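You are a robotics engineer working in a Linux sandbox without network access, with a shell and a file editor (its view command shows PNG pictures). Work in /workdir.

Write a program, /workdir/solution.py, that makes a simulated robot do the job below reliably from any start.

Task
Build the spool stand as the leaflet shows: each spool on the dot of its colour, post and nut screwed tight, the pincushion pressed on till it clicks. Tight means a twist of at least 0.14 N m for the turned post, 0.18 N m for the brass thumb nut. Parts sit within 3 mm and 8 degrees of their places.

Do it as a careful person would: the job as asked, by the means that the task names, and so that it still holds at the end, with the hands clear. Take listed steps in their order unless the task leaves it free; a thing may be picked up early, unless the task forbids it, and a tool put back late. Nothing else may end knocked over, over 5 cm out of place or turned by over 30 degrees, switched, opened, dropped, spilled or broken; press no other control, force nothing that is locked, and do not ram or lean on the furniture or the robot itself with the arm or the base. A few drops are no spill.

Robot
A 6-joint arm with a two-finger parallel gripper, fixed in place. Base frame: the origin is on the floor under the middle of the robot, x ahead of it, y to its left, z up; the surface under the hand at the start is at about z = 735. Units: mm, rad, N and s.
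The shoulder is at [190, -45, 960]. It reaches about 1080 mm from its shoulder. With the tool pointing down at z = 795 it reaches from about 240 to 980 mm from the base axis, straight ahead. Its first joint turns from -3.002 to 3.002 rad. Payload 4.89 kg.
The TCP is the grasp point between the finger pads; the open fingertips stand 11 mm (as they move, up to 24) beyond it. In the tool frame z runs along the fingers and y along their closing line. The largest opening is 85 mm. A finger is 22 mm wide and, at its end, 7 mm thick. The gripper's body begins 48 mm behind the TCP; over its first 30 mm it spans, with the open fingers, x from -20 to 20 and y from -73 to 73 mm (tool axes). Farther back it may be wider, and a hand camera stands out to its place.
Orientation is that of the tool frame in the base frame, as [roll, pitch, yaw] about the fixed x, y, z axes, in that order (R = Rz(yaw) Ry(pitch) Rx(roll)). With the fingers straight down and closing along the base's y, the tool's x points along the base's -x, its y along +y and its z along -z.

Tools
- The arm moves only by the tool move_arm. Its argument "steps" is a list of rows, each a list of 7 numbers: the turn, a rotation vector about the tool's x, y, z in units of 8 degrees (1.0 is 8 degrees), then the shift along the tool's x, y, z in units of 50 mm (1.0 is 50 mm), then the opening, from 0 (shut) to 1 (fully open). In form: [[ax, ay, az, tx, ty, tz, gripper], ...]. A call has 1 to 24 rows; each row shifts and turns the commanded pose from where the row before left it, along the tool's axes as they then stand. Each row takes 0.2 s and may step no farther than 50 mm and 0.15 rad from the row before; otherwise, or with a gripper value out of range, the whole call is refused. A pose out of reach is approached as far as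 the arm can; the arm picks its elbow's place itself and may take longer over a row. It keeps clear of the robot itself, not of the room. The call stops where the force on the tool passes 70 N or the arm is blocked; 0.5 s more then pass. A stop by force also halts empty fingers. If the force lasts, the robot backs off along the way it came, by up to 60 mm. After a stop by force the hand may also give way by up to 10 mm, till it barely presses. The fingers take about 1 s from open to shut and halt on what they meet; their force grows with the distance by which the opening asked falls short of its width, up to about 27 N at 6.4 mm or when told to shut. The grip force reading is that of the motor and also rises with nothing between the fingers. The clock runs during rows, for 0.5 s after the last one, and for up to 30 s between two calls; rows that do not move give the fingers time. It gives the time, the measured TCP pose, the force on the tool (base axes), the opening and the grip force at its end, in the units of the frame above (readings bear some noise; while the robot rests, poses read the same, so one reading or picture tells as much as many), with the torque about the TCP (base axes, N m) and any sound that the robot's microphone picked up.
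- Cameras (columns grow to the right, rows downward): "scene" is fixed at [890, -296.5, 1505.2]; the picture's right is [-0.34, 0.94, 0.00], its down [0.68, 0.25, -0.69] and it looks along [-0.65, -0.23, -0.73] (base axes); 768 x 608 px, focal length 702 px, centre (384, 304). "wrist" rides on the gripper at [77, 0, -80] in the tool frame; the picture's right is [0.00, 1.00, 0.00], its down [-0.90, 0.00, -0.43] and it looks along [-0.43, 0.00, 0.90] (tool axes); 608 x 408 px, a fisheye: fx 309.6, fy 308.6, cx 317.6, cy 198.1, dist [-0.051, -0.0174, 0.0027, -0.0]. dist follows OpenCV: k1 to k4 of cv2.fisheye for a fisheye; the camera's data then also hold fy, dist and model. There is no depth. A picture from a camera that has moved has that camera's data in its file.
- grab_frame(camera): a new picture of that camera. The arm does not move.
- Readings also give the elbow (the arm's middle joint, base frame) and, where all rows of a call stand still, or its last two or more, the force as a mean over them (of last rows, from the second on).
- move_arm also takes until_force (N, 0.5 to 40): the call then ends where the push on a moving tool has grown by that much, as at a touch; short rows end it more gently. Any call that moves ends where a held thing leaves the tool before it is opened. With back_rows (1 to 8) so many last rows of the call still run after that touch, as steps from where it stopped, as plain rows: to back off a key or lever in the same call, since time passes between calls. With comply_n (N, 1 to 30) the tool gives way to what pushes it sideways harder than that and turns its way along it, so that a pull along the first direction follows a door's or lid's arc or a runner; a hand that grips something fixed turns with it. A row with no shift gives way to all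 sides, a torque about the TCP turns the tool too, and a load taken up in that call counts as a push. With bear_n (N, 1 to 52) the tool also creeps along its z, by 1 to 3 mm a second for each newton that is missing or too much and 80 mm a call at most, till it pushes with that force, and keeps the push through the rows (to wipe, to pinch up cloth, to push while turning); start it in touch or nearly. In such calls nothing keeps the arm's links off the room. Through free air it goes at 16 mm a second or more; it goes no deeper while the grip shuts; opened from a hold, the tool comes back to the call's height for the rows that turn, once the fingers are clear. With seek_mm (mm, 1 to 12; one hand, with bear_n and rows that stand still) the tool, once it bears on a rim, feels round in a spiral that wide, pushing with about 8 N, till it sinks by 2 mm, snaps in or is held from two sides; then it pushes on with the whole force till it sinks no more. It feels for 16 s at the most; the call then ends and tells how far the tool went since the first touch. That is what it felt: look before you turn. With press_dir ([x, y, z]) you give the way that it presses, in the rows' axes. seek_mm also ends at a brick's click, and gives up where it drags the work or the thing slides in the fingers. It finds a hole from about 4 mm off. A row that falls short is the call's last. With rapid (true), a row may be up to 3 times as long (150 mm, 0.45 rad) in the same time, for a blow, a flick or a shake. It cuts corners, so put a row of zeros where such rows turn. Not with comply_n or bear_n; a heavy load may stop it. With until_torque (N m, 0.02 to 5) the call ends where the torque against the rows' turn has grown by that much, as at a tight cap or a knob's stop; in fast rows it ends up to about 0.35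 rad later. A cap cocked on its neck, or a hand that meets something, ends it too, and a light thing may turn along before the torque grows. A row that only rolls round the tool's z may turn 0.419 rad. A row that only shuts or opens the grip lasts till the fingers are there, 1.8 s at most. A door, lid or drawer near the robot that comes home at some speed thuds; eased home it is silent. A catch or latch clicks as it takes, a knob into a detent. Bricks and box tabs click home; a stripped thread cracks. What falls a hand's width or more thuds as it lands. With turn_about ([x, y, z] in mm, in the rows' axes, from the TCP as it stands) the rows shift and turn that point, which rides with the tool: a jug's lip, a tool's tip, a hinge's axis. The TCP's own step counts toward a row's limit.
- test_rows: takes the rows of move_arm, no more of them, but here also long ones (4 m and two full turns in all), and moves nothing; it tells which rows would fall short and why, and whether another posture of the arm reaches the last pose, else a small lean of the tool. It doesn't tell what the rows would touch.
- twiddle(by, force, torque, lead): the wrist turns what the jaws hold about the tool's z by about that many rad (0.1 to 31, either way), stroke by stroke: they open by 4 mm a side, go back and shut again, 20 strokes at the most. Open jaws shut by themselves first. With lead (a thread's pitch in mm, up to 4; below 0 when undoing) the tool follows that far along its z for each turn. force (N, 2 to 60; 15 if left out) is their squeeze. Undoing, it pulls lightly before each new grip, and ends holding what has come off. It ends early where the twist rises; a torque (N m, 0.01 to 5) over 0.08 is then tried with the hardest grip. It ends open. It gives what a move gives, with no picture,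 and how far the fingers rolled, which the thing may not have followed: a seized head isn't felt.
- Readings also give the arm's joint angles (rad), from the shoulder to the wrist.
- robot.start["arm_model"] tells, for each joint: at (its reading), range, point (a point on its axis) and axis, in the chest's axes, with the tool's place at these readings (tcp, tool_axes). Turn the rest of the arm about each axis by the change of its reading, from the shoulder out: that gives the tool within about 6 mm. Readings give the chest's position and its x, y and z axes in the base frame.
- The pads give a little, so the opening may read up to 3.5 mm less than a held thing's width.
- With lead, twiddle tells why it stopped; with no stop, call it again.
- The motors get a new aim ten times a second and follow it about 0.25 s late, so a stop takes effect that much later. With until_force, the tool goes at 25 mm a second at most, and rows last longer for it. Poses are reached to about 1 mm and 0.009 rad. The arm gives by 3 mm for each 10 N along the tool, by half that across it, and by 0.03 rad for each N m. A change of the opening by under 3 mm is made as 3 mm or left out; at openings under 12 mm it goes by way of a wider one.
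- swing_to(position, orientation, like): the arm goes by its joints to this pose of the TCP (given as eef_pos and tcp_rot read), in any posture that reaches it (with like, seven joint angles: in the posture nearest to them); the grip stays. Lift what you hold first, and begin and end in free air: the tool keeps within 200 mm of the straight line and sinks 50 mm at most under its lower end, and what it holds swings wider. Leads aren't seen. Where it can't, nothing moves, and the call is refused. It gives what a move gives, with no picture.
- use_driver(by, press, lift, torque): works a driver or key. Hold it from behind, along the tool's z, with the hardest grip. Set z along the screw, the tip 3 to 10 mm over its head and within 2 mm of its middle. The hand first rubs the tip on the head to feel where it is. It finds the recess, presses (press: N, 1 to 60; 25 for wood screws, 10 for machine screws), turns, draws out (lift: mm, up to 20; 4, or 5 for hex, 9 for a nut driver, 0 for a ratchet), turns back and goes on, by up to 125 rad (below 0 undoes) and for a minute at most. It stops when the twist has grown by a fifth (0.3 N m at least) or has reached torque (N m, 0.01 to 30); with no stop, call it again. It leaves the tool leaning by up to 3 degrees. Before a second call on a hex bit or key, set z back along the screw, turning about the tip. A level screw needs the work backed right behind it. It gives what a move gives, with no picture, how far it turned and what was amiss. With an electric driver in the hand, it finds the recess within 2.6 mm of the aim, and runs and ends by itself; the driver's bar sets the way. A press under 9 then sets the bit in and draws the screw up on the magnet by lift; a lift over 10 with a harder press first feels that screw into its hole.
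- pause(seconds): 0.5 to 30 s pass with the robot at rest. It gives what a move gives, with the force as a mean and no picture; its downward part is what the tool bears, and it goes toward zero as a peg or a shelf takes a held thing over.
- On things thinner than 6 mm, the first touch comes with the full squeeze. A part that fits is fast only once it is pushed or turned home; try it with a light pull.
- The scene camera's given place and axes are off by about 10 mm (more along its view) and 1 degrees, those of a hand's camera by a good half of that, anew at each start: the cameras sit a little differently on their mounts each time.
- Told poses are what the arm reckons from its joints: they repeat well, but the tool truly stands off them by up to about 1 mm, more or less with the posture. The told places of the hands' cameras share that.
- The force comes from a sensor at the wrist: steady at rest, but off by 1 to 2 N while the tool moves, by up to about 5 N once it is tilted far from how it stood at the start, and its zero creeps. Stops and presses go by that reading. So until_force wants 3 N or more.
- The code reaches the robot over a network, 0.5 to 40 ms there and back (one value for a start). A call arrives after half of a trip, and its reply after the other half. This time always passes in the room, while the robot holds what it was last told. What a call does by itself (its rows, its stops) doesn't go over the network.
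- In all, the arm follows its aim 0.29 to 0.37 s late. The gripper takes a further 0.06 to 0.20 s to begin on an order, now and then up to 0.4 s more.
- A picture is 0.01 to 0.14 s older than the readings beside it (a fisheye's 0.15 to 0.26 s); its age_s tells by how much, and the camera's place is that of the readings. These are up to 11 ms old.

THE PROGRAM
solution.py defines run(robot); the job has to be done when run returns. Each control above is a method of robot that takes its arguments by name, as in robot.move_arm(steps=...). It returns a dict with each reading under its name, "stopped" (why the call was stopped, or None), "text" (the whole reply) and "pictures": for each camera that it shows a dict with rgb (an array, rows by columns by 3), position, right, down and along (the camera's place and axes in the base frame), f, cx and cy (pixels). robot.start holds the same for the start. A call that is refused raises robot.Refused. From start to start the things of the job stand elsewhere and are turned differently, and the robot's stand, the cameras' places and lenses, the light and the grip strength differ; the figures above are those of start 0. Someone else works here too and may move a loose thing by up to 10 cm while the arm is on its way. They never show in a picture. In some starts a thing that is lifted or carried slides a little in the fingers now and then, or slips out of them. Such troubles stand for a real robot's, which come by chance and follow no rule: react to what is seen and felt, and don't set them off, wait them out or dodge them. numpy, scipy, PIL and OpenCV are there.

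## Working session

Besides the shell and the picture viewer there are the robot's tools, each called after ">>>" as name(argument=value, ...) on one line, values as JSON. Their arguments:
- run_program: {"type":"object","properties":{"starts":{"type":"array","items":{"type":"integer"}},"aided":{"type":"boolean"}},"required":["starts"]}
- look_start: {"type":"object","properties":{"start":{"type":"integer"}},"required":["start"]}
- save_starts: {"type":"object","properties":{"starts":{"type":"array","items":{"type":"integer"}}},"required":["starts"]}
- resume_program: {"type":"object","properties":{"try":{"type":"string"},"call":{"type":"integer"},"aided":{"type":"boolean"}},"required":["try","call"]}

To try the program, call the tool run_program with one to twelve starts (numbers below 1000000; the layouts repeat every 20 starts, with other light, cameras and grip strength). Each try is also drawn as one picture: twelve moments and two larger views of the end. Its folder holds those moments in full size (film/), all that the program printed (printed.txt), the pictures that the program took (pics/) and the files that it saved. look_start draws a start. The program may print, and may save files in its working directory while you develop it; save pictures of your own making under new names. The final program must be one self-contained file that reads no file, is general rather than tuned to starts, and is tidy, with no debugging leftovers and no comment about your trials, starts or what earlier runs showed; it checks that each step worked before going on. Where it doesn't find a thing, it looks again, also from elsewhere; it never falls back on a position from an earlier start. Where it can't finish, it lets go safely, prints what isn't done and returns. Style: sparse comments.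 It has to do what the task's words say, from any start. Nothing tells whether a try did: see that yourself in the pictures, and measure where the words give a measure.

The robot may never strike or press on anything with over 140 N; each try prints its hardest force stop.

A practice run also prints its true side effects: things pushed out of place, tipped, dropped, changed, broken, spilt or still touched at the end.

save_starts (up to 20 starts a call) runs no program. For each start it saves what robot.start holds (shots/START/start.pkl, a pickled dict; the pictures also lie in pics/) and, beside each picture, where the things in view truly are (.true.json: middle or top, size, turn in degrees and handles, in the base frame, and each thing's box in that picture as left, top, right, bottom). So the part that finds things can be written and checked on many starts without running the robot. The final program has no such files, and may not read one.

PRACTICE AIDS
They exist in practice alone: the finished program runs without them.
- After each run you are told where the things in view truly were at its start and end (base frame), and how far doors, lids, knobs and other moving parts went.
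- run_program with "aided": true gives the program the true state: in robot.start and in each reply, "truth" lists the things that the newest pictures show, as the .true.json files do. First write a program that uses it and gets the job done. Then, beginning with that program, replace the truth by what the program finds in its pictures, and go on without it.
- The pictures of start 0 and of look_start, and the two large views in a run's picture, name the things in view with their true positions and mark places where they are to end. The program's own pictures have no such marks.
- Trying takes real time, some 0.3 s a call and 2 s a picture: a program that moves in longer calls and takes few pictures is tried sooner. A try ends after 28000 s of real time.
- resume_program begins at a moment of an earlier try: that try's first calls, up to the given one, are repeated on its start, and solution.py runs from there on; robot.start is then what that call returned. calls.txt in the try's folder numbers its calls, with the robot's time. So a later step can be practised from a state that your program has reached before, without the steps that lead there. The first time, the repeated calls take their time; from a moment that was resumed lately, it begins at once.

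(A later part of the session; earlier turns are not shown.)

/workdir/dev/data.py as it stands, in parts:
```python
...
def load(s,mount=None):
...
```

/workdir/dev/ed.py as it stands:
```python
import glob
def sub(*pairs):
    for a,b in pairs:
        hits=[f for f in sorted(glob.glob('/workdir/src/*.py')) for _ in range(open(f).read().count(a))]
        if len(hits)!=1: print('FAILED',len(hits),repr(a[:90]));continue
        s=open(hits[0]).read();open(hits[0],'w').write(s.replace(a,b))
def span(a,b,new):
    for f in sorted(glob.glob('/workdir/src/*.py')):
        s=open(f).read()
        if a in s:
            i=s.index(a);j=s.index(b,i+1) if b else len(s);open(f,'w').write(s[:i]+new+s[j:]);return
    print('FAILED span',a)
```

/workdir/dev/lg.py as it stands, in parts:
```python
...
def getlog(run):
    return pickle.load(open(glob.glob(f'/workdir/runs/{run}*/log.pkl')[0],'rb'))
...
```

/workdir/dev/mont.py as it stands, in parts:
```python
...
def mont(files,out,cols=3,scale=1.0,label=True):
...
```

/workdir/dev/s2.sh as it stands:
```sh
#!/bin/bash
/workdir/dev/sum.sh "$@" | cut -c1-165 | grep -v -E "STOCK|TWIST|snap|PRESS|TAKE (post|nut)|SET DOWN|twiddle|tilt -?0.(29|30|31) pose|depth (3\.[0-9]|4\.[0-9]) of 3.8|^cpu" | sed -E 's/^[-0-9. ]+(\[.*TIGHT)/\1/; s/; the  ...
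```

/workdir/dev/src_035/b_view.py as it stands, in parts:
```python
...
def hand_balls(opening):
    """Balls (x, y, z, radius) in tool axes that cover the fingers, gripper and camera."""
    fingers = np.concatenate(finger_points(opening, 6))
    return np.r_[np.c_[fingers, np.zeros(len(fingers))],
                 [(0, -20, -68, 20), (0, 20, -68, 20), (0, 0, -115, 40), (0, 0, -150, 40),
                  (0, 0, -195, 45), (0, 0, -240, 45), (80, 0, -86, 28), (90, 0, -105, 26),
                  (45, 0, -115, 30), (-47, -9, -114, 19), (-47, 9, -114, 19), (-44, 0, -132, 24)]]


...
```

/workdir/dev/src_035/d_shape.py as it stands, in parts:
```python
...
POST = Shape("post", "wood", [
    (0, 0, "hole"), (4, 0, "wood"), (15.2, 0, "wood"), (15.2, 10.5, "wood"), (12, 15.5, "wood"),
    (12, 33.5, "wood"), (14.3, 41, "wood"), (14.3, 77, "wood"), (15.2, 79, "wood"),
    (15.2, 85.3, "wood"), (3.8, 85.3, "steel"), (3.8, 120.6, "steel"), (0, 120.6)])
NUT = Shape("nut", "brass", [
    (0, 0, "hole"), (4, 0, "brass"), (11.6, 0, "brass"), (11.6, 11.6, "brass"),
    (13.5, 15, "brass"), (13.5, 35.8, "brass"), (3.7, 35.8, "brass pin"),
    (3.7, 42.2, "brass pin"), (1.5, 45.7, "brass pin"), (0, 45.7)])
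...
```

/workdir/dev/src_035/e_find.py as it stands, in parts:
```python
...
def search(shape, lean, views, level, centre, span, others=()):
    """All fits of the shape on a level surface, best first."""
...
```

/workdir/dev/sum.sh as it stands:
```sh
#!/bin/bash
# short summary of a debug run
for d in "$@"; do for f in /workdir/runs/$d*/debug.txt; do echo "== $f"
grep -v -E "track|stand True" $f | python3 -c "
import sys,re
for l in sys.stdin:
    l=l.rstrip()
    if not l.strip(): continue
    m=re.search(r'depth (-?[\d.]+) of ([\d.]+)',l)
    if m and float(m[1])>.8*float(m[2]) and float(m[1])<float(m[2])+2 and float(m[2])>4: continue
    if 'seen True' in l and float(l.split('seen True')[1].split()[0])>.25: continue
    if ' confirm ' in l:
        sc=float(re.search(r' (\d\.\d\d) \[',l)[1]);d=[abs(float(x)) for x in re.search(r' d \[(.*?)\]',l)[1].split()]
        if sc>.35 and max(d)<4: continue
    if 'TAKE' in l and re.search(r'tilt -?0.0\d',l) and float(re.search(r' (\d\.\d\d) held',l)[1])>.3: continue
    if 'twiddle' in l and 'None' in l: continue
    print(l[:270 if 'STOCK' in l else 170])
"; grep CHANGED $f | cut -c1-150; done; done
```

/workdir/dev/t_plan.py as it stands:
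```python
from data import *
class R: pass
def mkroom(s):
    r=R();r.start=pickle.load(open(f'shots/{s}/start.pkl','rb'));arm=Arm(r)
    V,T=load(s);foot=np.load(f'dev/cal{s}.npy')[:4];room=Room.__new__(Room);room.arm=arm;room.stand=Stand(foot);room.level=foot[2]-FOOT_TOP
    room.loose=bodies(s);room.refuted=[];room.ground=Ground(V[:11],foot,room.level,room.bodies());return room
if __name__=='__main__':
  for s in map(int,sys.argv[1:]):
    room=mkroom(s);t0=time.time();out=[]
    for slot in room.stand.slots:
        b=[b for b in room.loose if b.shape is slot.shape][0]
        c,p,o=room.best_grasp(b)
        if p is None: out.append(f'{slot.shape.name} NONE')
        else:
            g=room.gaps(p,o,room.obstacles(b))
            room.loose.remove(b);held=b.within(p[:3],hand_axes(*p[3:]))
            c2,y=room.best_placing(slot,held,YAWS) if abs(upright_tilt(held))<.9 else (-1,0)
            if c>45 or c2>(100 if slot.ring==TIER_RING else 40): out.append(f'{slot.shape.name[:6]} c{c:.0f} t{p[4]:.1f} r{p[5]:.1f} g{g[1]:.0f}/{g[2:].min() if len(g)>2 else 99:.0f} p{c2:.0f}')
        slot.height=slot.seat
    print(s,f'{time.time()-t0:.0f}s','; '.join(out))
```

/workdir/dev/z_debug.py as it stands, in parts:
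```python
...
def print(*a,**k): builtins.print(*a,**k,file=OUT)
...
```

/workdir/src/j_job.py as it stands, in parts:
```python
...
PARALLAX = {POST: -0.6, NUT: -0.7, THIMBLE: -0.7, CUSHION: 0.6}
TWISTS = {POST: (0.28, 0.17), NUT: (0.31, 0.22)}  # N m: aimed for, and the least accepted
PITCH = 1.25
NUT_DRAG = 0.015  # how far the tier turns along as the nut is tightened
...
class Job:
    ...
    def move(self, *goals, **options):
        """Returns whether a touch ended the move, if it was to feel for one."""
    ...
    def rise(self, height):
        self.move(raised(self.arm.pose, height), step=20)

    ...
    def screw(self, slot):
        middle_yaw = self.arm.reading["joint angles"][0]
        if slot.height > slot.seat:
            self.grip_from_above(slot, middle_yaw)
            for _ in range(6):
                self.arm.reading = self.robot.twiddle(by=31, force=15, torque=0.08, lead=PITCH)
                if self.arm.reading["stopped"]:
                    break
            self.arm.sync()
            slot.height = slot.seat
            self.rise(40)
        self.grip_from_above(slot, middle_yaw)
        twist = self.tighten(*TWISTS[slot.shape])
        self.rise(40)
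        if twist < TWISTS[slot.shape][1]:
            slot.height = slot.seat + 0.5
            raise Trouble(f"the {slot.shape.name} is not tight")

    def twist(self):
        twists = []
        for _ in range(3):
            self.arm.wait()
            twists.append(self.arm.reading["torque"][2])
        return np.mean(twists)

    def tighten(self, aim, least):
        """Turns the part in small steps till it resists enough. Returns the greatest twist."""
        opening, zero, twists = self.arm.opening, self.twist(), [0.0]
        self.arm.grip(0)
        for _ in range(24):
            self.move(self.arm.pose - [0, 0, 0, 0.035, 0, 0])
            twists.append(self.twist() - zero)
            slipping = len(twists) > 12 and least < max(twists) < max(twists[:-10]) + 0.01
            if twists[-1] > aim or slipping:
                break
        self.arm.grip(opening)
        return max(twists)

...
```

>>> run_program(starts=[28,35,36,37,38,41], aided=true)

```text
start 28: the program ran to its end; ended at 1189 s after 686 calls; force stops 0; side effects: none; picture: runs/037_start28/film.png
truly, at the start (base frame, mm): red wooden spool middle [322.0, -596.0, 755.0], turned 138.0 degrees; orange wooden spool middle [498.0, -429.0, 755.0], turned 132.0 degrees; yellow wooden spool middle [609.0, -592.0, 755.0], turned -47.0 degrees; green wooden spool middle [556.0, -717.0, 755.0], turned 148.0 degrees; blue wooden spool middle [577.0, -485.0, 755.0], turned 38.0 degrees; purple wooden spool middle [688.0, -535.0, 755.0], turned 157.0 degrees; upper tier middle [209.0, -587.0, 747.0], turned 69.0 degrees; wound steel bobbin middle [397.0, -448.0, 741.0], turned 93.0 degrees; wound steel bobbin middle [310.0, -526.0, 741.0], turned -155.0 degrees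; wound steel bobbin middle [645.0, -657.0, 741.0], turned -28.0 degrees; wound steel bobbin middle [559.0, -611.0, 741.0], turned -32.0 degrees; china thimble middle [397.0, -721.0, 747.0], turned -81.0 degrees; turned post middle [236.0, -710.0, 750.0], turned 3.0 degrees; brass thumb nut middle [335.0, -673.0, 749.0], turned 105.0 degrees; pincushion top middle [218.0, -464.0, 754.0], turned 117.0 degrees; lantern leaflet middle [-160.0, -884.0, 868.0], turned 180.0 degrees
truly, at the end (base frame, mm): red wooden spool middle [449.0, -531.0, 779.0], turned 125.0 degrees; orange wooden spool middle [402.0, -558.0, 779.0], turned -153.0 degrees; yellow wooden spool middle [402.0, -614.0, 779.0], turned 13.0 degrees; blue wooden spool middle [499.0, -613.0, 779.0], turned 68.0 degrees; purple wooden spool middle [498.0, -558.0, 779.0], turned -157.0 degrees; upper tier middle [449.0, -586.0, 857.0], turned -178.0 degrees; wound steel bobbin middle [410.0, -575.0, 858.0], turned 168.0 degrees; wound steel bobbin middle [448.0, -544.0, 858.0], turned -155.0 degrees; wound steel bobbin middle [476.0, -618.0, 858.0], turned 47.0 degrees; wound steel bobbin middle [427.0, -620.0, 858.0], turned -107.0 degrees; china thimble middle [488.0, -571.0, 864.0], turned -21.0 degrees; turned post middle [450.0, -586.0, 820.0], turned 15.0 degrees; brass thumb nut middle [450.0, -586.0, 891.0], turned 114.0 degrees; pincushion top middle [450.0, -586.0, 924.0], turned -135.0 degrees; stand foot middle [450.0, -586.0, 763.0], turned -180.0 degrees; spool stand leaflet middle [382.0, -897.0, 868.0], turned -177.0 degrees
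The spool stand is built. cpu 55

start 35: the program ran to its end; ended at 1268 s after 769 calls; force stops 0; side effects: none; picture: runs/037_start35/film.png
truly, at the start (base frame, mm): red wooden spool middle [432.0, -462.0, 755.0], turned 31.0 degrees; orange wooden spool middle [489.0, -570.0, 755.0], turned -22.0 degrees; yellow wooden spool middle [304.0, -759.0, 755.0], turned 87.0 degrees; green wooden spool middle [227.0, -726.0, 755.0], turned 44.0 degrees; blue wooden spool middle [531.0, -511.0, 755.0], turned -179.0 degrees; purple wooden spool middle [506.0, -705.0, 755.0], turned -44.0 degrees; upper tier middle [110.0, -582.0, 747.0], turned 98.0 degrees; wound steel bobbin middle [431.0, -662.0, 741.0], turned -75.0 degrees; wound steel bobbin middle [212.0, -447.0, 741.0], turned 136.0 degrees; wound steel bobbin middle [363.0, -700.0, 741.0], turned -34.0 degrees; wound steel bobbin middle [408.0, -574.0, 741.0], turned -125.0 degrees; china thimble middle [319.0, -429.0, 747.0], turned 175.0 degrees; turned post middle [18.0, -807.0, 750.0], turned 159.0 degrees; brass thumb nut middle [148.0, -716.0, 749.0], turned 80.0 degrees; pincushion top middle [122.0, -425.0, 754.0], turned 109.0 degrees; stand foot middle [300.0, -585.0, 763.0], turned 180.0 degrees
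truly, at the end (base frame, mm): red wooden spool middle [301.0, -529.0, 779.0], turned 59.0 degrees; orange wooden spool middle [254.0, -557.0, 779.0], turned 57.0 degrees; yellow wooden spool middle [252.0, -612.0, 779.0], turned -172.0 degrees; green wooden spool middle [300.0, -639.0, 779.0], turned 119.0 degrees; blue wooden spool middle [349.0, -613.0, 779.0], turned -150.0 degrees; purple wooden spool middle [348.0, -557.0, 779.0], turned -31.0 degrees; upper tier middle [301.0, -585.0, 857.0], turned -180.0 degrees; wound steel bobbin middle [261.0, -572.0, 858.0], turned -1.0 degrees; wound steel bobbin middle [301.0, -543.0, 858.0], turned -163.0 degrees; wound steel bobbin middle [277.0, -618.0, 858.0], turned 41.0 degrees; wound steel bobbin middle [326.0, -617.0, 858.0], turned 146.0 degrees; china thimble middle [340.0, -570.0, 864.0], turned -109.0 degrees; turned post middle [300.0, -585.0, 820.0], turned -130.0 degrees; brass thumb nut middle [300.0, -585.0, 891.0], turned 76.0 degrees; pincushion top middle [300.0, -585.0, 924.0], turned -136.0 degrees; stand foot middle [300.0, -585.0, 763.0], turned 179.0 degrees
The spool stand is built. cpu 72

start 36: the program ran to its end; ended at 1179 s after 715 calls; force stops 0; side effects: none; picture: runs/037_start36/film.png
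truly, at the start (base frame, mm): red wooden spool middle [678.0, -555.0, 755.0], turned 50.0 degrees; orange wooden spool middle [593.0, -582.0, 755.0], turned -154.0 degrees; yellow wooden spool middle [669.0, -471.0, 755.0], turned -21.0 degrees; green wooden spool middle [601.0, -493.0, 755.0], turned 4.0 degrees; blue wooden spool middle [655.0, -351.0, 755.0], turned 75.0 degrees; purple wooden spool middle [313.0, -566.0, 755.0], turned -163.0 degrees; upper tier middle [200.0, -536.0, 747.0], turned -38.0 degrees; wound steel bobbin middle [536.0, -358.0, 741.0], turned -42.0 degrees; wound steel bobbin middle [651.0, -302.0, 741.0], turned -24.0 degrees; wound steel bobbin middle [706.0, -339.0, 741.0], turned -102.0 degrees; wound steel bobbin middle [610.0, -359.0, 741.0], turned 82.0 degrees; china thimble middle [134.0, -393.0, 747.0], turned -44.0 degrees; turned post middle [469.0, -328.0, 750.0], turned -159.0 degrees; brass thumb nut middle [220.0, -322.0, 749.0], turned -2.0 degrees; pincushion top middle [591.0, -296.0, 754.0], turned 86.0 degrees
truly, at the end (base frame, mm): red wooden spool middle [450.0, -429.0, 779.0], turned 35.0 degrees; orange wooden spool middle [403.0, -457.0, 779.0], turned -80.0 degrees; green wooden spool middle [451.0, -539.0, 779.0], turned 70.0 degrees; blue wooden spool middle [498.0, -511.0, 779.0], turned 129.0 degrees; purple wooden spool middle [497.0, -457.0, 779.0], turned -143.0 degrees; upper tier middle [450.0, -484.0, 857.0], turned 36.0 degrees; wound steel bobbin middle [449.0, -443.0, 858.0], turned -43.0 degrees; wound steel bobbin middle [475.0, -517.0, 858.0], turned 82.0 degrees; wound steel bobbin middle [425.0, -518.0, 858.0], turned -27.0 degrees; wound steel bobbin middle [410.0, -472.0,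 858.0], turned 158.0 degrees; china thimble middle [488.0, -470.0, 864.0], turned -29.0 degrees; turned post middle [450.0, -484.0, 820.0], turned 11.0 degrees; brass thumb nut middle [450.0, -484.0, 891.0], turned 105.0 degrees; pincushion top middle [450.0, -484.0, 924.0], turned -179.0 degrees; stand foot middle [450.0, -484.0, 763.0], turned -180.0 degrees; spool stand leaflet middle [393.0, -797.0, 868.0], turned 168.0 degrees
The spool stand is built. cpu 53

start 37: the program ran to its end; ended at 1130 s after 691 calls; force stops 0; side effects: none; picture: runs/037_start37/film.png
truly, at the start (base frame, mm): red wooden spool middle [464.0, -498.0, 755.0], turned 35.0 degrees; orange wooden spool middle [555.0, -492.0, 755.0], turned -178.0 degrees; yellow wooden spool middle [227.0, -659.0, 755.0], turned -172.0 degrees; green wooden spool middle [350.0, -407.0, 755.0], turned 70.0 degrees; blue wooden spool middle [489.0, -754.0, 755.0], turned 128.0 degrees; purple wooden spool middle [347.0, -473.0, 755.0], turned -10.0 degrees; upper tier middle [108.0, -585.0, 747.0], turned 154.0 degrees; wound steel bobbin middle [420.0, -441.0, 741.0], turned -3.0 degrees; wound steel bobbin middle [497.0, -568.0, 741.0], turned 15.0 degrees; wound steel bobbin middle [239.0, -534.0, 741.0], turned 88.0 degrees; wound steel bobbin middle [477.0, -402.0, 741.0], turned -152.0 degrees; china thimble middle [331.0, -768.0, 747.0], turned -4.0 degrees; turned post middle [491.0, -642.0, 750.0], turned 145.0 degrees; brass thumb nut middle [92.0, -790.0, 749.0], turned 71.0 degrees; pincushion top middle [174.0, -437.0, 754.0], turned -81.0 degrees
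truly, at the end (base frame, mm): red wooden spool middle [351.0, -530.0, 779.0], turned 35.0 degrees; orange wooden spool middle [303.0, -556.0, 779.0], turned -178.0 degrees; yellow wooden spool middle [303.0, -612.0, 779.0], turned -111.0 degrees; green wooden spool middle [349.0, -640.0, 779.0], turned 146.0 degrees; purple wooden spool middle [398.0, -558.0, 779.0], turned 49.0 degrees; upper tier middle [351.0, -585.0, 857.0], turned -108.0 degrees; wound steel bobbin middle [326.0, -618.0, 858.0], turned 72.0 degrees; wound steel bobbin middle [312.0, -572.0, 858.0], turned 93.0 degrees; wound steel bobbin middle [350.0, -543.0, 858.0], turned 73.0 degrees; wound steel bobbin middle [375.0, -618.0, 858.0], turned -96.0 degrees; china thimble middle [391.0, -573.0, 864.0], turned 56.0 degrees; turned post middle [350.0, -585.0, 820.0], turned 13.0 degrees; brass thumb nut middle [350.0, -585.0, 891.0], turned 71.0 degrees; pincushion top middle [350.0, -585.0, 924.0], turned -1.0 degrees; stand foot middle [350.0, -585.0, 763.0], turned 179.0 degrees; spool stand leaflet middle [371.0, -928.0, 868.0], turned -178.0 degrees
The spool stand is built. cpu 55

start 38: the program ran to its end; ended at 1138 s after 678 calls; force stops 0; side effects: none; picture: runs/037_start38/film.png
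truly, at the start (base frame, mm): red wooden spool middle [549.0, -468.0, 755.0], turned -101.0 degrees; orange wooden spool middle [375.0, -743.0, 755.0], turned -108.0 degrees; yellow wooden spool middle [566.0, -720.0, 755.0], turned 66.0 degrees; green wooden spool middle [122.0, -584.0, 755.0], turned -9.0 degrees; blue wooden spool middle [443.0, -683.0, 755.0], turned -163.0 degrees; purple wooden spool middle [423.0, -501.0, 755.0], turned -62.0 degrees; upper tier middle [58.0, -488.0, 747.0], turned 178.0 degrees; wound steel bobbin middle [451.0, -436.0, 741.0], turned -21.0 degrees; wound steel bobbin middle [384.0, -449.0, 741.0], turned 6.0 degrees; wound steel bobbin middle [497.0, -683.0, 741.0], turned -158.0 degrees; wound steel bobbin middle [149.0, -490.0, 741.0], turned -15.0 degrees; china thimble middle [557.0, -409.0, 747.0], turned -145.0 degrees; turned post middle [110.0, -703.0, 750.0], turned 7.0 degrees; brass thumb nut middle [302.0, -752.0, 749.0], turned -107.0 degrees; pincushion top middle [27.0, -721.0, 754.0], turned 131.0 degrees; stand foot middle [300.0, -585.0, 763.0], turned 180.0 degrees
truly, at the end (base frame, mm): red wooden spool middle [302.0, -531.0, 779.0], turned -91.0 degrees; orange wooden spool middle [254.0, -557.0, 779.0], turned -33.0 degrees; yellow wooden spool middle [252.0, -613.0, 779.0], turned 125.0 degrees; green wooden spool middle [300.0, -640.0, 779.0], turned 36.0 degrees; purple wooden spool middle [349.0, -559.0, 779.0], turned -47.0 degrees; upper tier middle [300.0, -585.0, 857.0], turned -109.0 degrees; wound steel bobbin middle [323.0, -620.0, 858.0], turned 40.0 degrees; wound steel bobbin middle [261.0, -572.0, 858.0], turned 81.0 degrees; wound steel bobbin middle [276.0, -619.0, 858.0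], turned -84.0 degrees; wound steel bobbin middle [301.0, -544.0, 858.0], turned -20.0 degrees; china thimble middle [340.0, -573.0, 864.0], turned -98.0 degrees; turned post middle [301.0, -585.0, 820.0], turned 12.0 degrees; brass thumb nut middle [301.0, -585.0, 891.0], turned 99.0 degrees; pincushion top middle [301.0, -585.0, 924.0], turned -137.0 degrees; stand foot middle [301.0, -585.0, 763.0], turned 179.0 degrees; spool stand leaflet middle [244.0, -910.0, 868.0], turned -180.0 degrees
The spool stand is built. cpu 56

start 41: the program ran to its end; ended at 1171 s after 723 calls; force stops 0; side effects: none; picture: runs/037_start41/film.png
truly, at the start (base frame, mm): red wooden spool middle [657.0, -514.0, 755.0], turned 163.0 degrees; orange wooden spool middle [366.0, -426.0, 755.0], turned 84.0 degrees; yellow wooden spool middle [593.0, -501.0, 755.0], turned 124.0 degrees; green wooden spool middle [618.0, -589.0, 755.0], turned -82.0 degrees; blue wooden spool middle [586.0, -415.0, 755.0], turned -157.0 degrees; purple wooden spool middle [705.0, -590.0, 755.0], turned -29.0 degrees; upper tier middle [194.0, -614.0, 747.0], turned -100.0 degrees; wound steel bobbin middle [474.0, -440.0, 741.0], turned -165.0 degrees; wound steel bobbin middle [709.0, -446.0, 741.0], turned -95.0 degrees; wound steel bobbin middle [416.0, -446.0, 741.0], turned 115.0 degrees; wound steel bobbin middle [518.0, -723.0, 741.0], turned 135.0 degrees; china thimble middle [93.0, -489.0, 747.0], turned -140.0 degrees; turned post middle [294.0, -449.0, 750.0], turned 120.0 degrees; brass thumb nut middle [331.0, -729.0, 749.0], turned 125.0 degrees; pincushion top middle [167.0, -480.0, 754.0], turned -73.0 degrees; stand foot middle [450.0, -585.0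, 763.0], turned 180.0 degrees
truly, at the end (base frame, mm): red wooden spool middle [450.0, -531.0, 779.0], turned 163.0 degrees; orange wooden spool middle [402.0, -558.0, 779.0], turned 159.0 degrees; yellow wooden spool middle [403.0, -613.0, 779.0], turned -170.0 degrees; green wooden spool middle [450.0, -640.0, 779.0], turned -7.0 degrees; blue wooden spool middle [498.0, -613.0, 779.0], turned -142.0 degrees; purple wooden spool middle [498.0, -558.0, 779.0], turned -14.0 degrees; upper tier middle [450.0, -586.0, 857.0], turned 37.0 degrees; wound steel bobbin middle [449.0, -545.0, 858.0], turned -163.0 degrees; wound steel bobbin middle [427.0, -621.0, 858.0], turned -20.0 degrees; wound steel bobbin middle [409.0, -575.0, 858.0], turned -170.0 degrees; wound steel bobbin middle [474.0, -620.0, 858.0], turned -116.0 degrees; china thimble middle [489.0, -571.0, 864.0], turned -154.0 degrees; turned post middle [450.0, -586.0, 820.0], turned 14.0 degrees; brass thumb nut middle [450.0, -586.0, 891.0], turned 136.0 degrees; pincushion top middle [450.0, -586.0, 924.0], turned 46.0 degrees; stand foot middle [450.0, -586.0, 763.0], turned 180.0 degrees
The spool stand is built. cpu 58
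```

```bash
cd /workdir; dev/s2.sh 037 | grep -v "is built" | head -70; grep -h -E "twiddle|TIGHT" runs/037_start35/debug.txt runs/036_start49/printed.txt | cut -c1-150
```

```text
== /workdir/runs/037_start28/debug.txt
[304s p23] TIGHT 0.38
[926s p88] TIGHT 0.37
[1048s p109]  seen True 0.24 [0.4 0.4 0. ]  err[-1.7  0.2 -1. ] tilt0
[1157s p127]  depth 2.5 of 9.0 F [-1.2, 2.1, 0.7] off [0.3 0.2 6.5]
== /workdir/runs/037_start35/debug.txt
[115s p17]    stop: stopped in row 7: the held thing left the tool
post: the post slipped out
[414s p30] TIGHT 0.36
[671s p72]  depth 11.4 of 35.3 F [-1.1, 1.4, -0.2] off [-0.2 -0.3 23.9]
[671s p72]    stop: stopped in row 2: it sank and bears again, or is held from two sides
[716s p81]    stop: stopped in row 7: the held thing left the tool
nut: the nut slipped out
[1019s p96] TIGHT 0.33
[1037s p100]   TOUCH [-0.6 -1.   8.6] [-0.7, 1.1, 0.9] [-2.6 -0.  -0. ]
bobbin: the hand met something on its way to the bobbin
[1157s p119]   TOUCH [-1.2 -1.9  8.7] [-0.1, 1.7, 1.4] [-2.6 -0.   0. ]
bobbin: the hand met something on its way to the bobbin
[470s p40]   track near 0.57 free 0.63 [-1.9  0.  -1.8] 1deg slid 0.58 -3.5 CHANGED  err[ 1.  -0.2 -0.8] tilt0
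== /workdir/runs/037_start36/debug.txt
[294s p21] TIGHT 0.36
[557s p63]  depth 10.8 of 35.3 F [-1.5, 0.0, 0.5] off [-0.4  0.7 24.5]
[557s p63]    stop: stopped in row 2: it sank and bears again, or is held from two sides
[662s p80]  depth 0.2 of 3.8 F [-0.2, -1.1, -0.2] off [-0.3  0.   3.6]
[680s p81]  depth 2.5 of 3.8 F [12.7, 1.2, 11.3] off [-1.4 -2.   1.3]
[946s p88] TIGHT 0.36
[1160s p127]  depth 2.5 of 9.0 F [-2.1, 0.7, 0.3] off [0.6 0.3 6.5]
[1160s p127]    stop: stopped in row 2: it sank and bears again, or is held from two sides
== /workdir/runs/037_start37/debug.txt
[296s p21] TIGHT 0.53
orange spool: the orange spool is not where it was
[573s p67]  depth 10.7 of 35.3 F [0.3, 1.1, 0.2] off [ 0.5 -0.4 24.6]
[573s p67]    stop: stopped in row 2: it sank and bears again, or is held from two sides
[903s p87] TIGHT 0.36
== /workdir/runs/037_start38/debug.txt
[132s p20]  depth -1.3 of 5.5 F [4.3, 1.8, 0.9] off [-1.3  0.3  6.8]
[132s p20]    stop: stopped in row 2: it sank and bears again, or is held from two sides
[321s p24] TIGHT 0.36
[581s p66]  depth 10.3 of 35.3 F [-0.5, 0.7, 0.4] off [ 0.8  0.2 25. ]
[581s p66]    stop: stopped in row 2: it sank and bears again, or is held from two sides
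[901s p84] TIGHT 0.32
[1116s p123]  depth 2.7 of 9.0 F [0.2, 0.6, -1.3] off [-0.2  0.   6.3]
[1116s p123]    stop: stopped in row 2: it sank and bears again, or is held from two sides
[124s p18]   track near 0.32 free 0.33 [0.5 0.  0.5] 1deg slid 0.32 1.2 CHANGED  err[-0.   0.6 -2.2] tilt1
[936s p92]   track near 0.48 free 0.46 [-2.3  0.   1.6] 3deg slid 0.48 -1.0 CHANGED  err[-0.2  1.1 -0.5] tilt0
[1072s p115]   track near 0.55 free 0.56 [ 0.  -0.  -2.4] 1deg slid 0.55 -2.5 CHANGED  err[ 0.3  0.9 -0.7] tilt0
== /workdir/runs/037_start41/debug.txt
[305s p21] TIGHT 0.36
[603s p70]    stop: stopped in row 6: the held thing left the tool
nut: the nut slipped out
[652s p77]    stop: stopped in row 2: the held thing left the tool
nut: the nut slipped out
[697s p85]  depth -0.5 of 3.8 F [-0.5, 1.1, -1.6] off [-0.4  0.5  4.3]
[697s p85]    stop: stopped in row 2: it sank and bears again, or is held from two sides
[949s p91] TIGHT 0.32
[112s p18]   track near 0.31 free 0.26 [-2.7 -0.   3.7] 6deg slid 0.29 0.6 CHANGED  err[ 1.1  0.6 -1.8] tilt0
[218s p29] twiddle 18.326 None [301.0, -585.3, 847.0]
[286s p29] twiddle 6.301 the twist at the wrist rose to the torque asked for [300.5, -585.0, 846.8]
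0.02 0.16 0.18 0.19 0.20 0.21 0.25 0.25 0.25 0.29 0.30 0.26 0.24 0.20 0.18 0.11 0.21 0.38 [414s p30] TIGHT 0.36
[809s p95] twiddle 18.326 None [300.6, -585.1, 907.3]
[878s p95] twiddle 15.708 None [300.8, -585.2, 903.6]
[943s p95] twiddle 3.526 the twist at the wrist rose to the torque asked for [300.5, -585.2, 903.0]
0.02 0.19 0.19 0.21 0.19 0.20 0.20 0.35 [1019s p96] TIGHT 0.33
[158s p22] twiddle 18.5 None [499.9, -584.5, 848.4]
[227s p22] twiddle 6.283 the twist at the wrist rose to the torque asked for [500.5, -585.1, 847.6]
0.03 0.15 0.15 0.17 0.18 0.19 0.20 0.23 0.22 0.23 0.24 0.31 0.32 [332s p23] TIGHT 0.29
[695s p81] twiddle 18.326 None [500.1, -585.0, 907.1]
[762s p81] twiddle 15.708 None [500.4, -584.9, 904.1]
[827s p81] twiddle 3.508 the twist at the wrist rose to the torque asked for [500.6, -585.3, 903.2]
0.04 0.21 0.22 0.24 0.25 0.25 0.24 0.24 0.36 [908s p82] TIGHT 0.32
```

```bash
cd /workdir; grep -h "TIGHT" runs/037_*/debug.txt | cut -c1-130; grep -B2 -A3 "hand met" runs/037_start35/debug.txt | cut -c1-150; cd dev; python3 - <<'E'
from lg import *
L=getlog('037_start35');ims=[]
for p in (100,101,119,120):
    ts=[t for t in L[p-1]['truth'] if 'bobbin' in t['name'] and t['centre'][2]<750];print(p,[t['centre'] for t in ts],L[p-1]['hand'][0],L[p-1]['w'])
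    ims.append(cv2.resize(L[p-1]['pic']['rgb'][:,:,::-1],None,fx=.8,fy=.8))
mont(ims,'a.png',2)
E
```

```text
-0.01 0.17 0.19 0.23 0.21 0.21 0.20 0.38 [304s p23] TIGHT 0.38
-0.02 0.13 0.13 0.17 0.15 0.18 0.17 0.18 0.11 0.36 [926s p88] TIGHT 0.37
0.02 0.16 0.18 0.19 0.20 0.21 0.25 0.25 0.25 0.29 0.30 0.26 0.24 0.20 0.18 0.11 0.21 0.38 [414s p30] TIGHT 0.36
0.02 0.19 0.19 0.21 0.19 0.20 0.20 0.35 [1019s p96] TIGHT 0.33
0.01 0.13 0.14 0.16 0.19 0.20 0.22 0.22 0.21 0.26 0.24 0.37 [294s p21] TIGHT 0.36
0.00 0.15 0.16 0.17 0.20 0.18 0.17 0.21 0.19 0.09 0.14 0.21 0.30 0.30 0.36 [946s p88] TIGHT 0.36
0.02 0.16 0.19 0.17 0.21 0.23 0.25 0.26 0.24 0.23 0.55 [296s p21] TIGHT 0.53
0.01 0.13 0.15 0.14 0.15 0.17 0.18 0.19 0.18 0.17 0.31 0.36 [903s p87] TIGHT 0.36
0.03 0.17 0.17 0.19 0.23 0.22 0.28 0.26 0.24 0.26 0.39 [321s p24] TIGHT 0.36
0.03 0.18 0.19 0.19 0.21 0.21 0.20 0.21 0.26 0.33 0.35 [901s p84] TIGHT 0.32
0.02 0.14 0.15 0.18 0.17 0.20 0.19 0.19 0.07 0.13 0.22 0.22 0.23 0.24 0.38 [305s p21] TIGHT 0.36
0.04 0.18 0.17 0.19 0.14 0.19 0.20 0.22 0.22 0.20 0.25 0.27 0.36 [949s p91] TIGHT 0.32
[1032s p100]  confirm bobbin 0.44 [ 409.6 -573.5  739.8] lean 0.0 d [ 0.1 -0.1  0. ]  err[ 1.6  0.5 -1.2] tilt0
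[1037s p100]   TOUCH [-0.6 -1.   8.6] [-0.7, 1.1, 0.9] [-2.6 -0.  -0. ]
bobbin: the hand met something on its way to the bobbin
[1044s p101]  confirm bobbin 0.51 [ 213.2 -447.3  739.8] lean 0.0 d [-0.6 -0.1  0. ]  err[ 1.2 -0.3 -1.2] tilt0
[1050s p102] TAKE bobbin w 19.6 0.32 held [ 0.   0.4 25.8] tilt 0.00 pose [-2.6  0.   0. ]
[1056s p103]   track near 0.51 free 0.51 [-0.6 -0.   0.5] 0deg slid 0.51 -0.2   err[ 1.7 -0.1 -1.5] tilt1
--
[1153s p119]  confirm bobbin 0.41 [ 409.5 -573.8  739.8] lean 0.0 d [-0.1 -0.3  0. ]  err[ 1.5  0.2 -1.2] tilt0
[1157s p119]   TOUCH [-1.2 -1.9  8.7] [-0.1, 1.7, 1.4] [-2.6 -0.   0. ]
bobbin: the hand met something on its way to the bobbin
[1162s p120]  confirm bobbin 0.48 [ 409.6 -573.8  739.8] lean 0.0 d [0.1 0.  0. ]  err[ 1.6  0.2 -1.2] tilt0
[1169s p121] TAKE bobbin w 20.4 0.44 held [ 3.2  0.4 28. ] tilt -0.30 pose [-2.6 -0.3 -0. ]
[1175s p122]   track near 0.49 free 0.51 [ 1.8 -0.  -2.2] 1deg slid 0.49 -0.1   err[ 1.7  0.4 -1.1] tilt0
100 [[431.0, -662.0, 741.0], [212.0, -447.0, 741.0], [363.0, -700.0, 741.0], [408.0, -574.0, 741.0]] [ 410.4  -574.18  815.01] 37.2
101 [[431.0, -662.0, 741.0], [212.0, -447.0, 741.0], [363.0, -700.0, 741.0], [408.0, -574.0, 741.0]] [ 214.58 -446.28  813.87] 37.2
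119 [[408.0, -574.0, 741.0]] [ 410.47 -572.74  814.48] 36.4
120 [[408.0, -574.0, 741.0]] [ 415.61 -569.25  816.84] 36.4
```

View /workdir/dev/a.png

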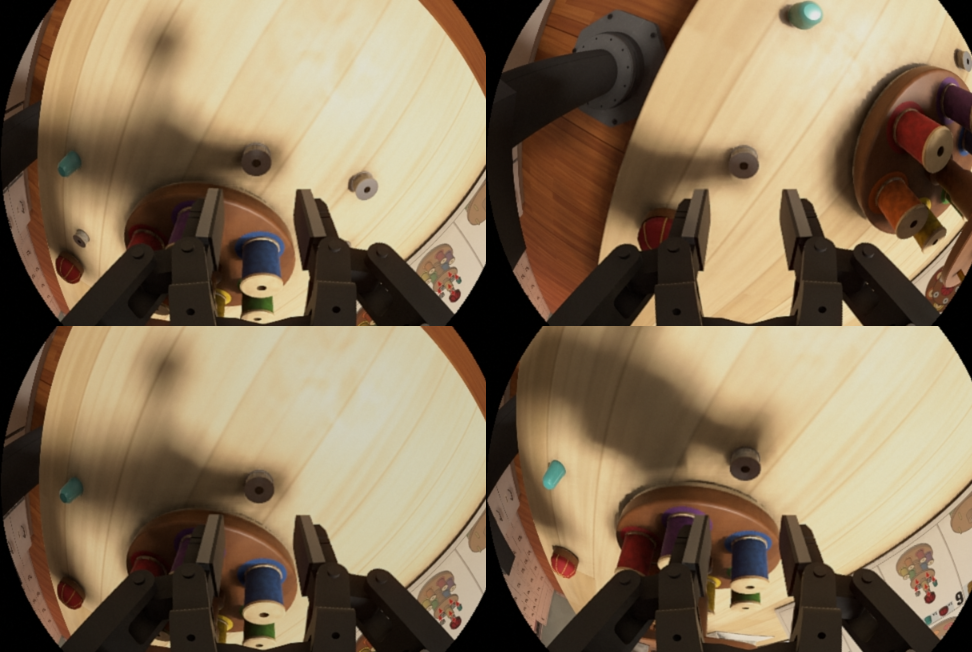

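```bash
cd /workdir/dev; cat > t_tight.py <<'E'
from lg import *
import re
for f in sorted(glob.glob('/workdir/runs/037_*/debug.txt')+glob.glob('/workdir/runs/036_*/printed.txt')):
    L=pickle.load(open(os.path.dirname(f)+'/log.pkl','rb'))
    for l,name in zip([l for l in open(f) if 'TIGHT' in l],('turned post','thumb nut')):
        p=int(re.search(r' p(\d+)\]',l)[1]);tw=l.split('[')[0].split()
        y=lambda i,n:([t['yaw'] for t in L[i]['truth'] if n in t['name']]+[np.nan])[0]
        print(f.split('/')[3],name,'steps deg',2*(len(tw)-1),'turned',y(p-1,name)-y(p,name),'foot',y(p-1,'stand foot')-y(p,'stand foot'),'tier',y(p-1,'upper tier')-y(p,'upper tier'),' '.join(tw[-5:]))
E
python3 t_tight.py
```

```text
036_start30 turned post steps deg 22 turned 9.0 foot 0.0 tier 0.0 0.20 0.09 0.10 0.26 0.36
036_start30 thumb nut steps deg 28 turned 19.0 foot 0.0 tier 16.0 0.17 0.16 0.24 0.28 0.34
036_start31 turned post steps deg 20 turned 17.0 foot 0.0 tier 0.0 0.23 0.23 0.23 0.23 0.30
036_start31 thumb nut steps deg 18 turned 16.0 foot 1.0 tier 14.0 0.17 0.17 0.17 0.23 0.31
036_start32 turned post steps deg 20 turned 18.0 foot 1.0 tier 0.0 0.18 0.20 0.19 0.23 0.28
036_start32 thumb nut steps deg 24 turned 19.0 foot 0.0 tier 16.0 0.19 0.18 0.24 0.32 0.36
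036_start34 turned post steps deg 32 turned 20.0 foot -360.0 tier 0.0 0.17 0.23 0.22 0.28 0.38
036_start34 thumb nut steps deg 32 turned 11.0 foot 1.0 tier 9.0 0.21 0.21 0.15 0.12 0.19
036_start49 turned post steps deg 24 turned 20.0 foot 0.0 tier 0.0 0.22 0.23 0.24 0.31 0.32
036_start49 thumb nut steps deg 16 turned 14.0 foot 0.0 tier 13.0 0.25 0.25 0.24 0.24 0.36
037_start28 turned post steps deg 14 turned 13.0 foot 0.0 tier 0.0 0.23 0.21 0.21 0.20 0.38
037_start28 thumb nut steps deg 18 turned 17.0 foot -360.0 tier 15.0 0.18 0.17 0.18 0.11 0.36
037_start35 turned post steps deg 34 turned 17.0 foot 0.0 tier 0.0 0.20 0.18 0.11 0.21 0.38
037_start35 thumb nut steps deg 14 turned 13.0 foot 1.0 tier 12.0 0.21 0.19 0.20 0.20 0.35
037_start36 turned post steps deg 22 turned 20.0 foot 0.0 tier 0.0 0.22 0.21 0.26 0.24 0.37
037_start36 thumb nut steps deg 28 turned 17.0 foot 0.0 tier 12.0 0.14 0.21 0.30 0.30 0.36
037_start37 turned post steps deg 20 turned 19.0 foot 1.0 tier 0.0 0.25 0.26 0.24 0.23 0.55
037_start37 thumb nut steps deg 22 turned 18.0 foot 0.0 tier 16.0 0.19 0.18 0.17 0.31 0.36
037_start38 turned post steps deg 20 turned 19.0 foot 0.0 tier 0.0 0.28 0.26 0.24 0.26 0.39
037_start38 thumb nut steps deg 20 turned 14.0 foot 1.0 tier 13.0 0.20 0.21 0.26 0.33 0.35
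037_start41 turned post steps deg 28 turned 17.0 foot 0.0 tier 0.0 0.22 0.22 0.23 0.24 0.38
037_start41 thumb nut steps deg 24 turned 15.0 foot -360.0 tier 13.0 0.22 0.20 0.25 0.27 0.36
```

```bash
cd /workdir/dev; python3 - <<'E'
from lg import *
for r,ps in (('037_start28',list(range(21,26))+list(range(82,93))),('037_start37',list(range(19,24))+list(range(81,91)))):
    L=getlog(r)
    for p in ps:
        e=L[p-1];y=lambda n:([(t['yaw'],t['centre'][2]) for t in e['truth'] if n in t['name']]+[None])[0]
        print(r[4:],p,round(e['t']),'post',y('turned post'),'nut',y('thumb nut'),'tier',y('upper tier'))
E
grep -n "NUT_DRAG" ../src/*.py
```

```text
start28 21 137 post (15.0, 825.0) nut (105.0, 749.0) tier (69.0, 747.0)
start28 22 143 post (15.0, 825.0) nut (105.0, 749.0) tier (69.0, 747.0)
start28 23 267 post (28.0, 820.0) nut (105.0, 749.0) tier (69.0, 747.0)
start28 24 306 post (15.0, 820.0) nut (105.0, 749.0) tier (69.0, 747.0)
start28 25 312 post (15.0, 820.0) nut (105.0, 749.0) tier (69.0, 747.0)
start28 82 671 post (15.0, 820.0) nut (120.0, 899.0) tier (-178.0, 857.0)
start28 83 676 post (15.0, 820.0) nut (120.0, 899.0) tier (-178.0, 857.0)
start28 84 677 post (15.0, 820.0) nut (120.0, 899.0) tier (-178.0, 857.0)
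start28 85 691 post (15.0, 820.0) nut (120.0, 899.0) tier (-178.0, 857.0)
start28 86 692 post (15.0, 820.0) nut (120.0, 899.0) tier (-178.0, 857.0)
start28 87 696 post (15.0, 820.0) nut (120.0, 899.0) tier (-178.0, 857.0)
start28 88 881 post (29.0, 820.0) nut (131.0, 891.0) tier (-163.0, 857.0)
start28 89 928 post (14.0, 820.0) nut (114.0, 891.0) tier (-178.0, 857.0)
start28 90 932 post (14.0, 820.0) nut (114.0, 891.0) tier (-178.0, 857.0)
start28 91 933 post (14.0, 820.0) nut (114.0, 891.0) tier (-178.0, 857.0)
start28 92 939 post (14.0, 820.0) nut (114.0, 891.0) tier (-178.0, 857.0)
start37 19 118 post (15.0, 825.0) nut (71.0, 749.0) tier (154.0, 747.0)
start37 20 123 post (15.0, 825.0) nut (71.0, 749.0) tier (154.0, 747.0)
start37 21 248 post (32.0, 820.0) nut (71.0, 749.0) tier (154.0, 747.0)
start37 22 298 post (13.0, 820.0) nut (71.0, 749.0) tier (154.0, 747.0)
start37 23 303 post (13.0, 820.0) nut (71.0, 749.0) tier (154.0, 747.0)
start37 81 652 post (13.0, 820.0) nut (90.0, 899.0) tier (-107.0, 857.0)
start37 82 657 post (13.0, 820.0) nut (90.0, 899.0) tier (-107.0, 857.0)
start37 83 658 post (13.0, 820.0) nut (90.0, 899.0) tier (-107.0, 857.0)
start37 84 671 post (13.0, 820.0) nut (90.0, 899.0) tier (-108.0, 857.0)
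start37 85 672 post (13.0, 820.0) nut (90.0, 899.0) tier (-108.0, 857.0)
start37 86 676 post (13.0, 820.0) nut (90.0, 899.0) tier (-108.0, 857.0)
start37 87 851 post (30.0, 820.0) nut (89.0, 891.0) tier (-92.0, 857.0)
start37 88 906 post (13.0, 820.0) nut (71.0, 891.0) tier (-108.0, 857.0)
start37 89 909 post (13.0, 820.0) nut (71.0, 891.0) tier (-108.0, 857.0)
start37 90 910 post (13.0, 820.0) nut (71.0, 891.0) tier (-108.0, 857.0)
../src/j_job.py:13:NUT_DRAG = 0.015  # how far the tier turns along as the nut is tightened
../src/j_job.py:440:            error = NUT_DRAG - stand.twist
../src/j_job.py:450:                stand.twist = NUT_DRAG
```

```bash
cd /workdir; grep -l -i crack runs/*/printed.txt runs/*/debug.txt; cd dev; cat > e10.py <<'E'
from ed import *
sub(('TWISTS = {POST: (0.28, 0.17), NUT: (0.31, 0.22)}  # N m: aimed for, and the least accepted\n',
     'TWISTS = {POST: 0.17, NUT: 0.22}  # N m: the least that counts as tight\nSEATED_TWIST = 0.32\n'),
('''        twist = self.tighten(*TWISTS[slot.shape])
        self.rise(40)
        if twist < TWISTS[slot.shape][1]:''','''        twist = self.tighten(TWISTS[slot.shape])
        self.rise(40)
        if twist < TWISTS[slot.shape]:'''),
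('def tighten(self, aim, least):','def tighten(self, least):'),
('''        for _ in range(24):
            self.move(self.arm.pose - [0, 0, 0, 0.035, 0, 0])
            twists.append(self.twist() - zero)
            slipping = len(twists) > 12 and least < max(twists) < max(twists[:-10]) + 0.01
            if twists[-1] > aim or slipping:''','''        for _ in range(40):
            self.move(self.arm.pose - [0, 0, 0, 0.024, 0, 0])
            twists.append(self.twist() - zero)
            slipping = len(twists) > 24 and least < max(twists) < max(twists[:-16]) + 0.01
            if twists[-1] > SEATED_TWIST or slipping:'''),
('(45, 0, -115, 30), (-47, -9, -114, 19), (-47, 9, -114, 19), (-44, 0, -132, 24)]]',
 '(45, 0, -115, 30), (-47, -20, -110, 20), (-47, 20, -110, 20),\n                  (-48, 0, -105, 20), (-44, 0, -132, 24)]]'))
E
python3 e10.py; cd ..; (python3 dev/t_plan.py 0 1 2 3 4 5 6 7 8 9 > /tmp/p0 & python3 dev/t_plan.py 10 11 12 13 14 15 16 17 18 19 > /tmp/p1; wait); cat /tmp/p0 /tmp/p1 | sed -E 's/(post|nut) c1[5-6][0-9] t0.0 r0.0 [^;]*;? ?//g' | grep -v -E "s *$"; awk 'length>100{print FILENAME": "FNR": "$0}' src/*.py
```

```text
0 4s post c261 t0.7 r0.0 g8/13 p-1
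3 4s post c307 t-0.4 r-0.3 g6/27 p-1; nut c206 t0.4 r-0.2 g74/8 p-1
5 3s post c218 t-0.4 r0.0 g12/23 p-1; 
9 5s post c815 t0.4 r0.3 g-2/99 p-1
10 3s thimbl c1211 t-0.3 r0.0 g-7/99 p33
13 3s nut c1383 t0.0 r-0.3 g-6/99 p-1
19 3s nut c228 t0.7 r0.0 g3/99 p-1
src/e_find.py: 36:     return np.stack(np.meshgrid(*[ticks] * len(directions)), -1).reshape(-1, len(directions)) @ directions
src/e_find.py: 40:     """The best fit near the body, within span along the shifts and angle about spin: (score, body)."""
src/i_room.py: 28:     fingers = np.concatenate([cloud for opening in openings for cloud in finger_points(opening, 50)])
src/j_job.py: 117:                 centre = centre + 0.5 * (self.robot.start["pictures"]["scene"]["position"][:2] - centre[:2])
src/j_job.py: 296:             if not self.move(bottom, step=1, until_force=4) or self.depth(slot) < max(before + 1, 2):
```

```bash
cd /workdir; ls; cat mk.sh; wc -l src/*; awk 'length>100{print FILENAME": "FNR": "length}' src/*.py
```

```text
dev
mk.sh
pics
runs
shots
solution.py
src
start0
#!/bin/bash
cd /workdir; python3 - "$@" <<'P'
import glob,sys
s="\n\n".join(open(f).read().strip("\n")+"\n" for f in sorted(glob.glob('src/[a-y]_*.py')))
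if 'debug' in sys.argv: s+=open('dev/z_debug.py').read()
open('solution.py','w').write(s);compile(s,'solution.py','exec');print(len(s.split('\n')),'lines')
P
   59 src/a_head.py
  183 src/b_view.py
   89 src/c_foot.py
  249 src/d_shape.py
  108 src/e_find.py
  149 src/f_arm.py
   64 src/g_ground.py
  149 src/h_stand.py
  223 src/i_room.py
  561 src/j_job.py
 1834 total
src/e_find.py: 36: 106
src/e_find.py: 40: 103
src/i_room.py: 28: 101
src/j_job.py: 117: 108
src/j_job.py: 296: 101
```

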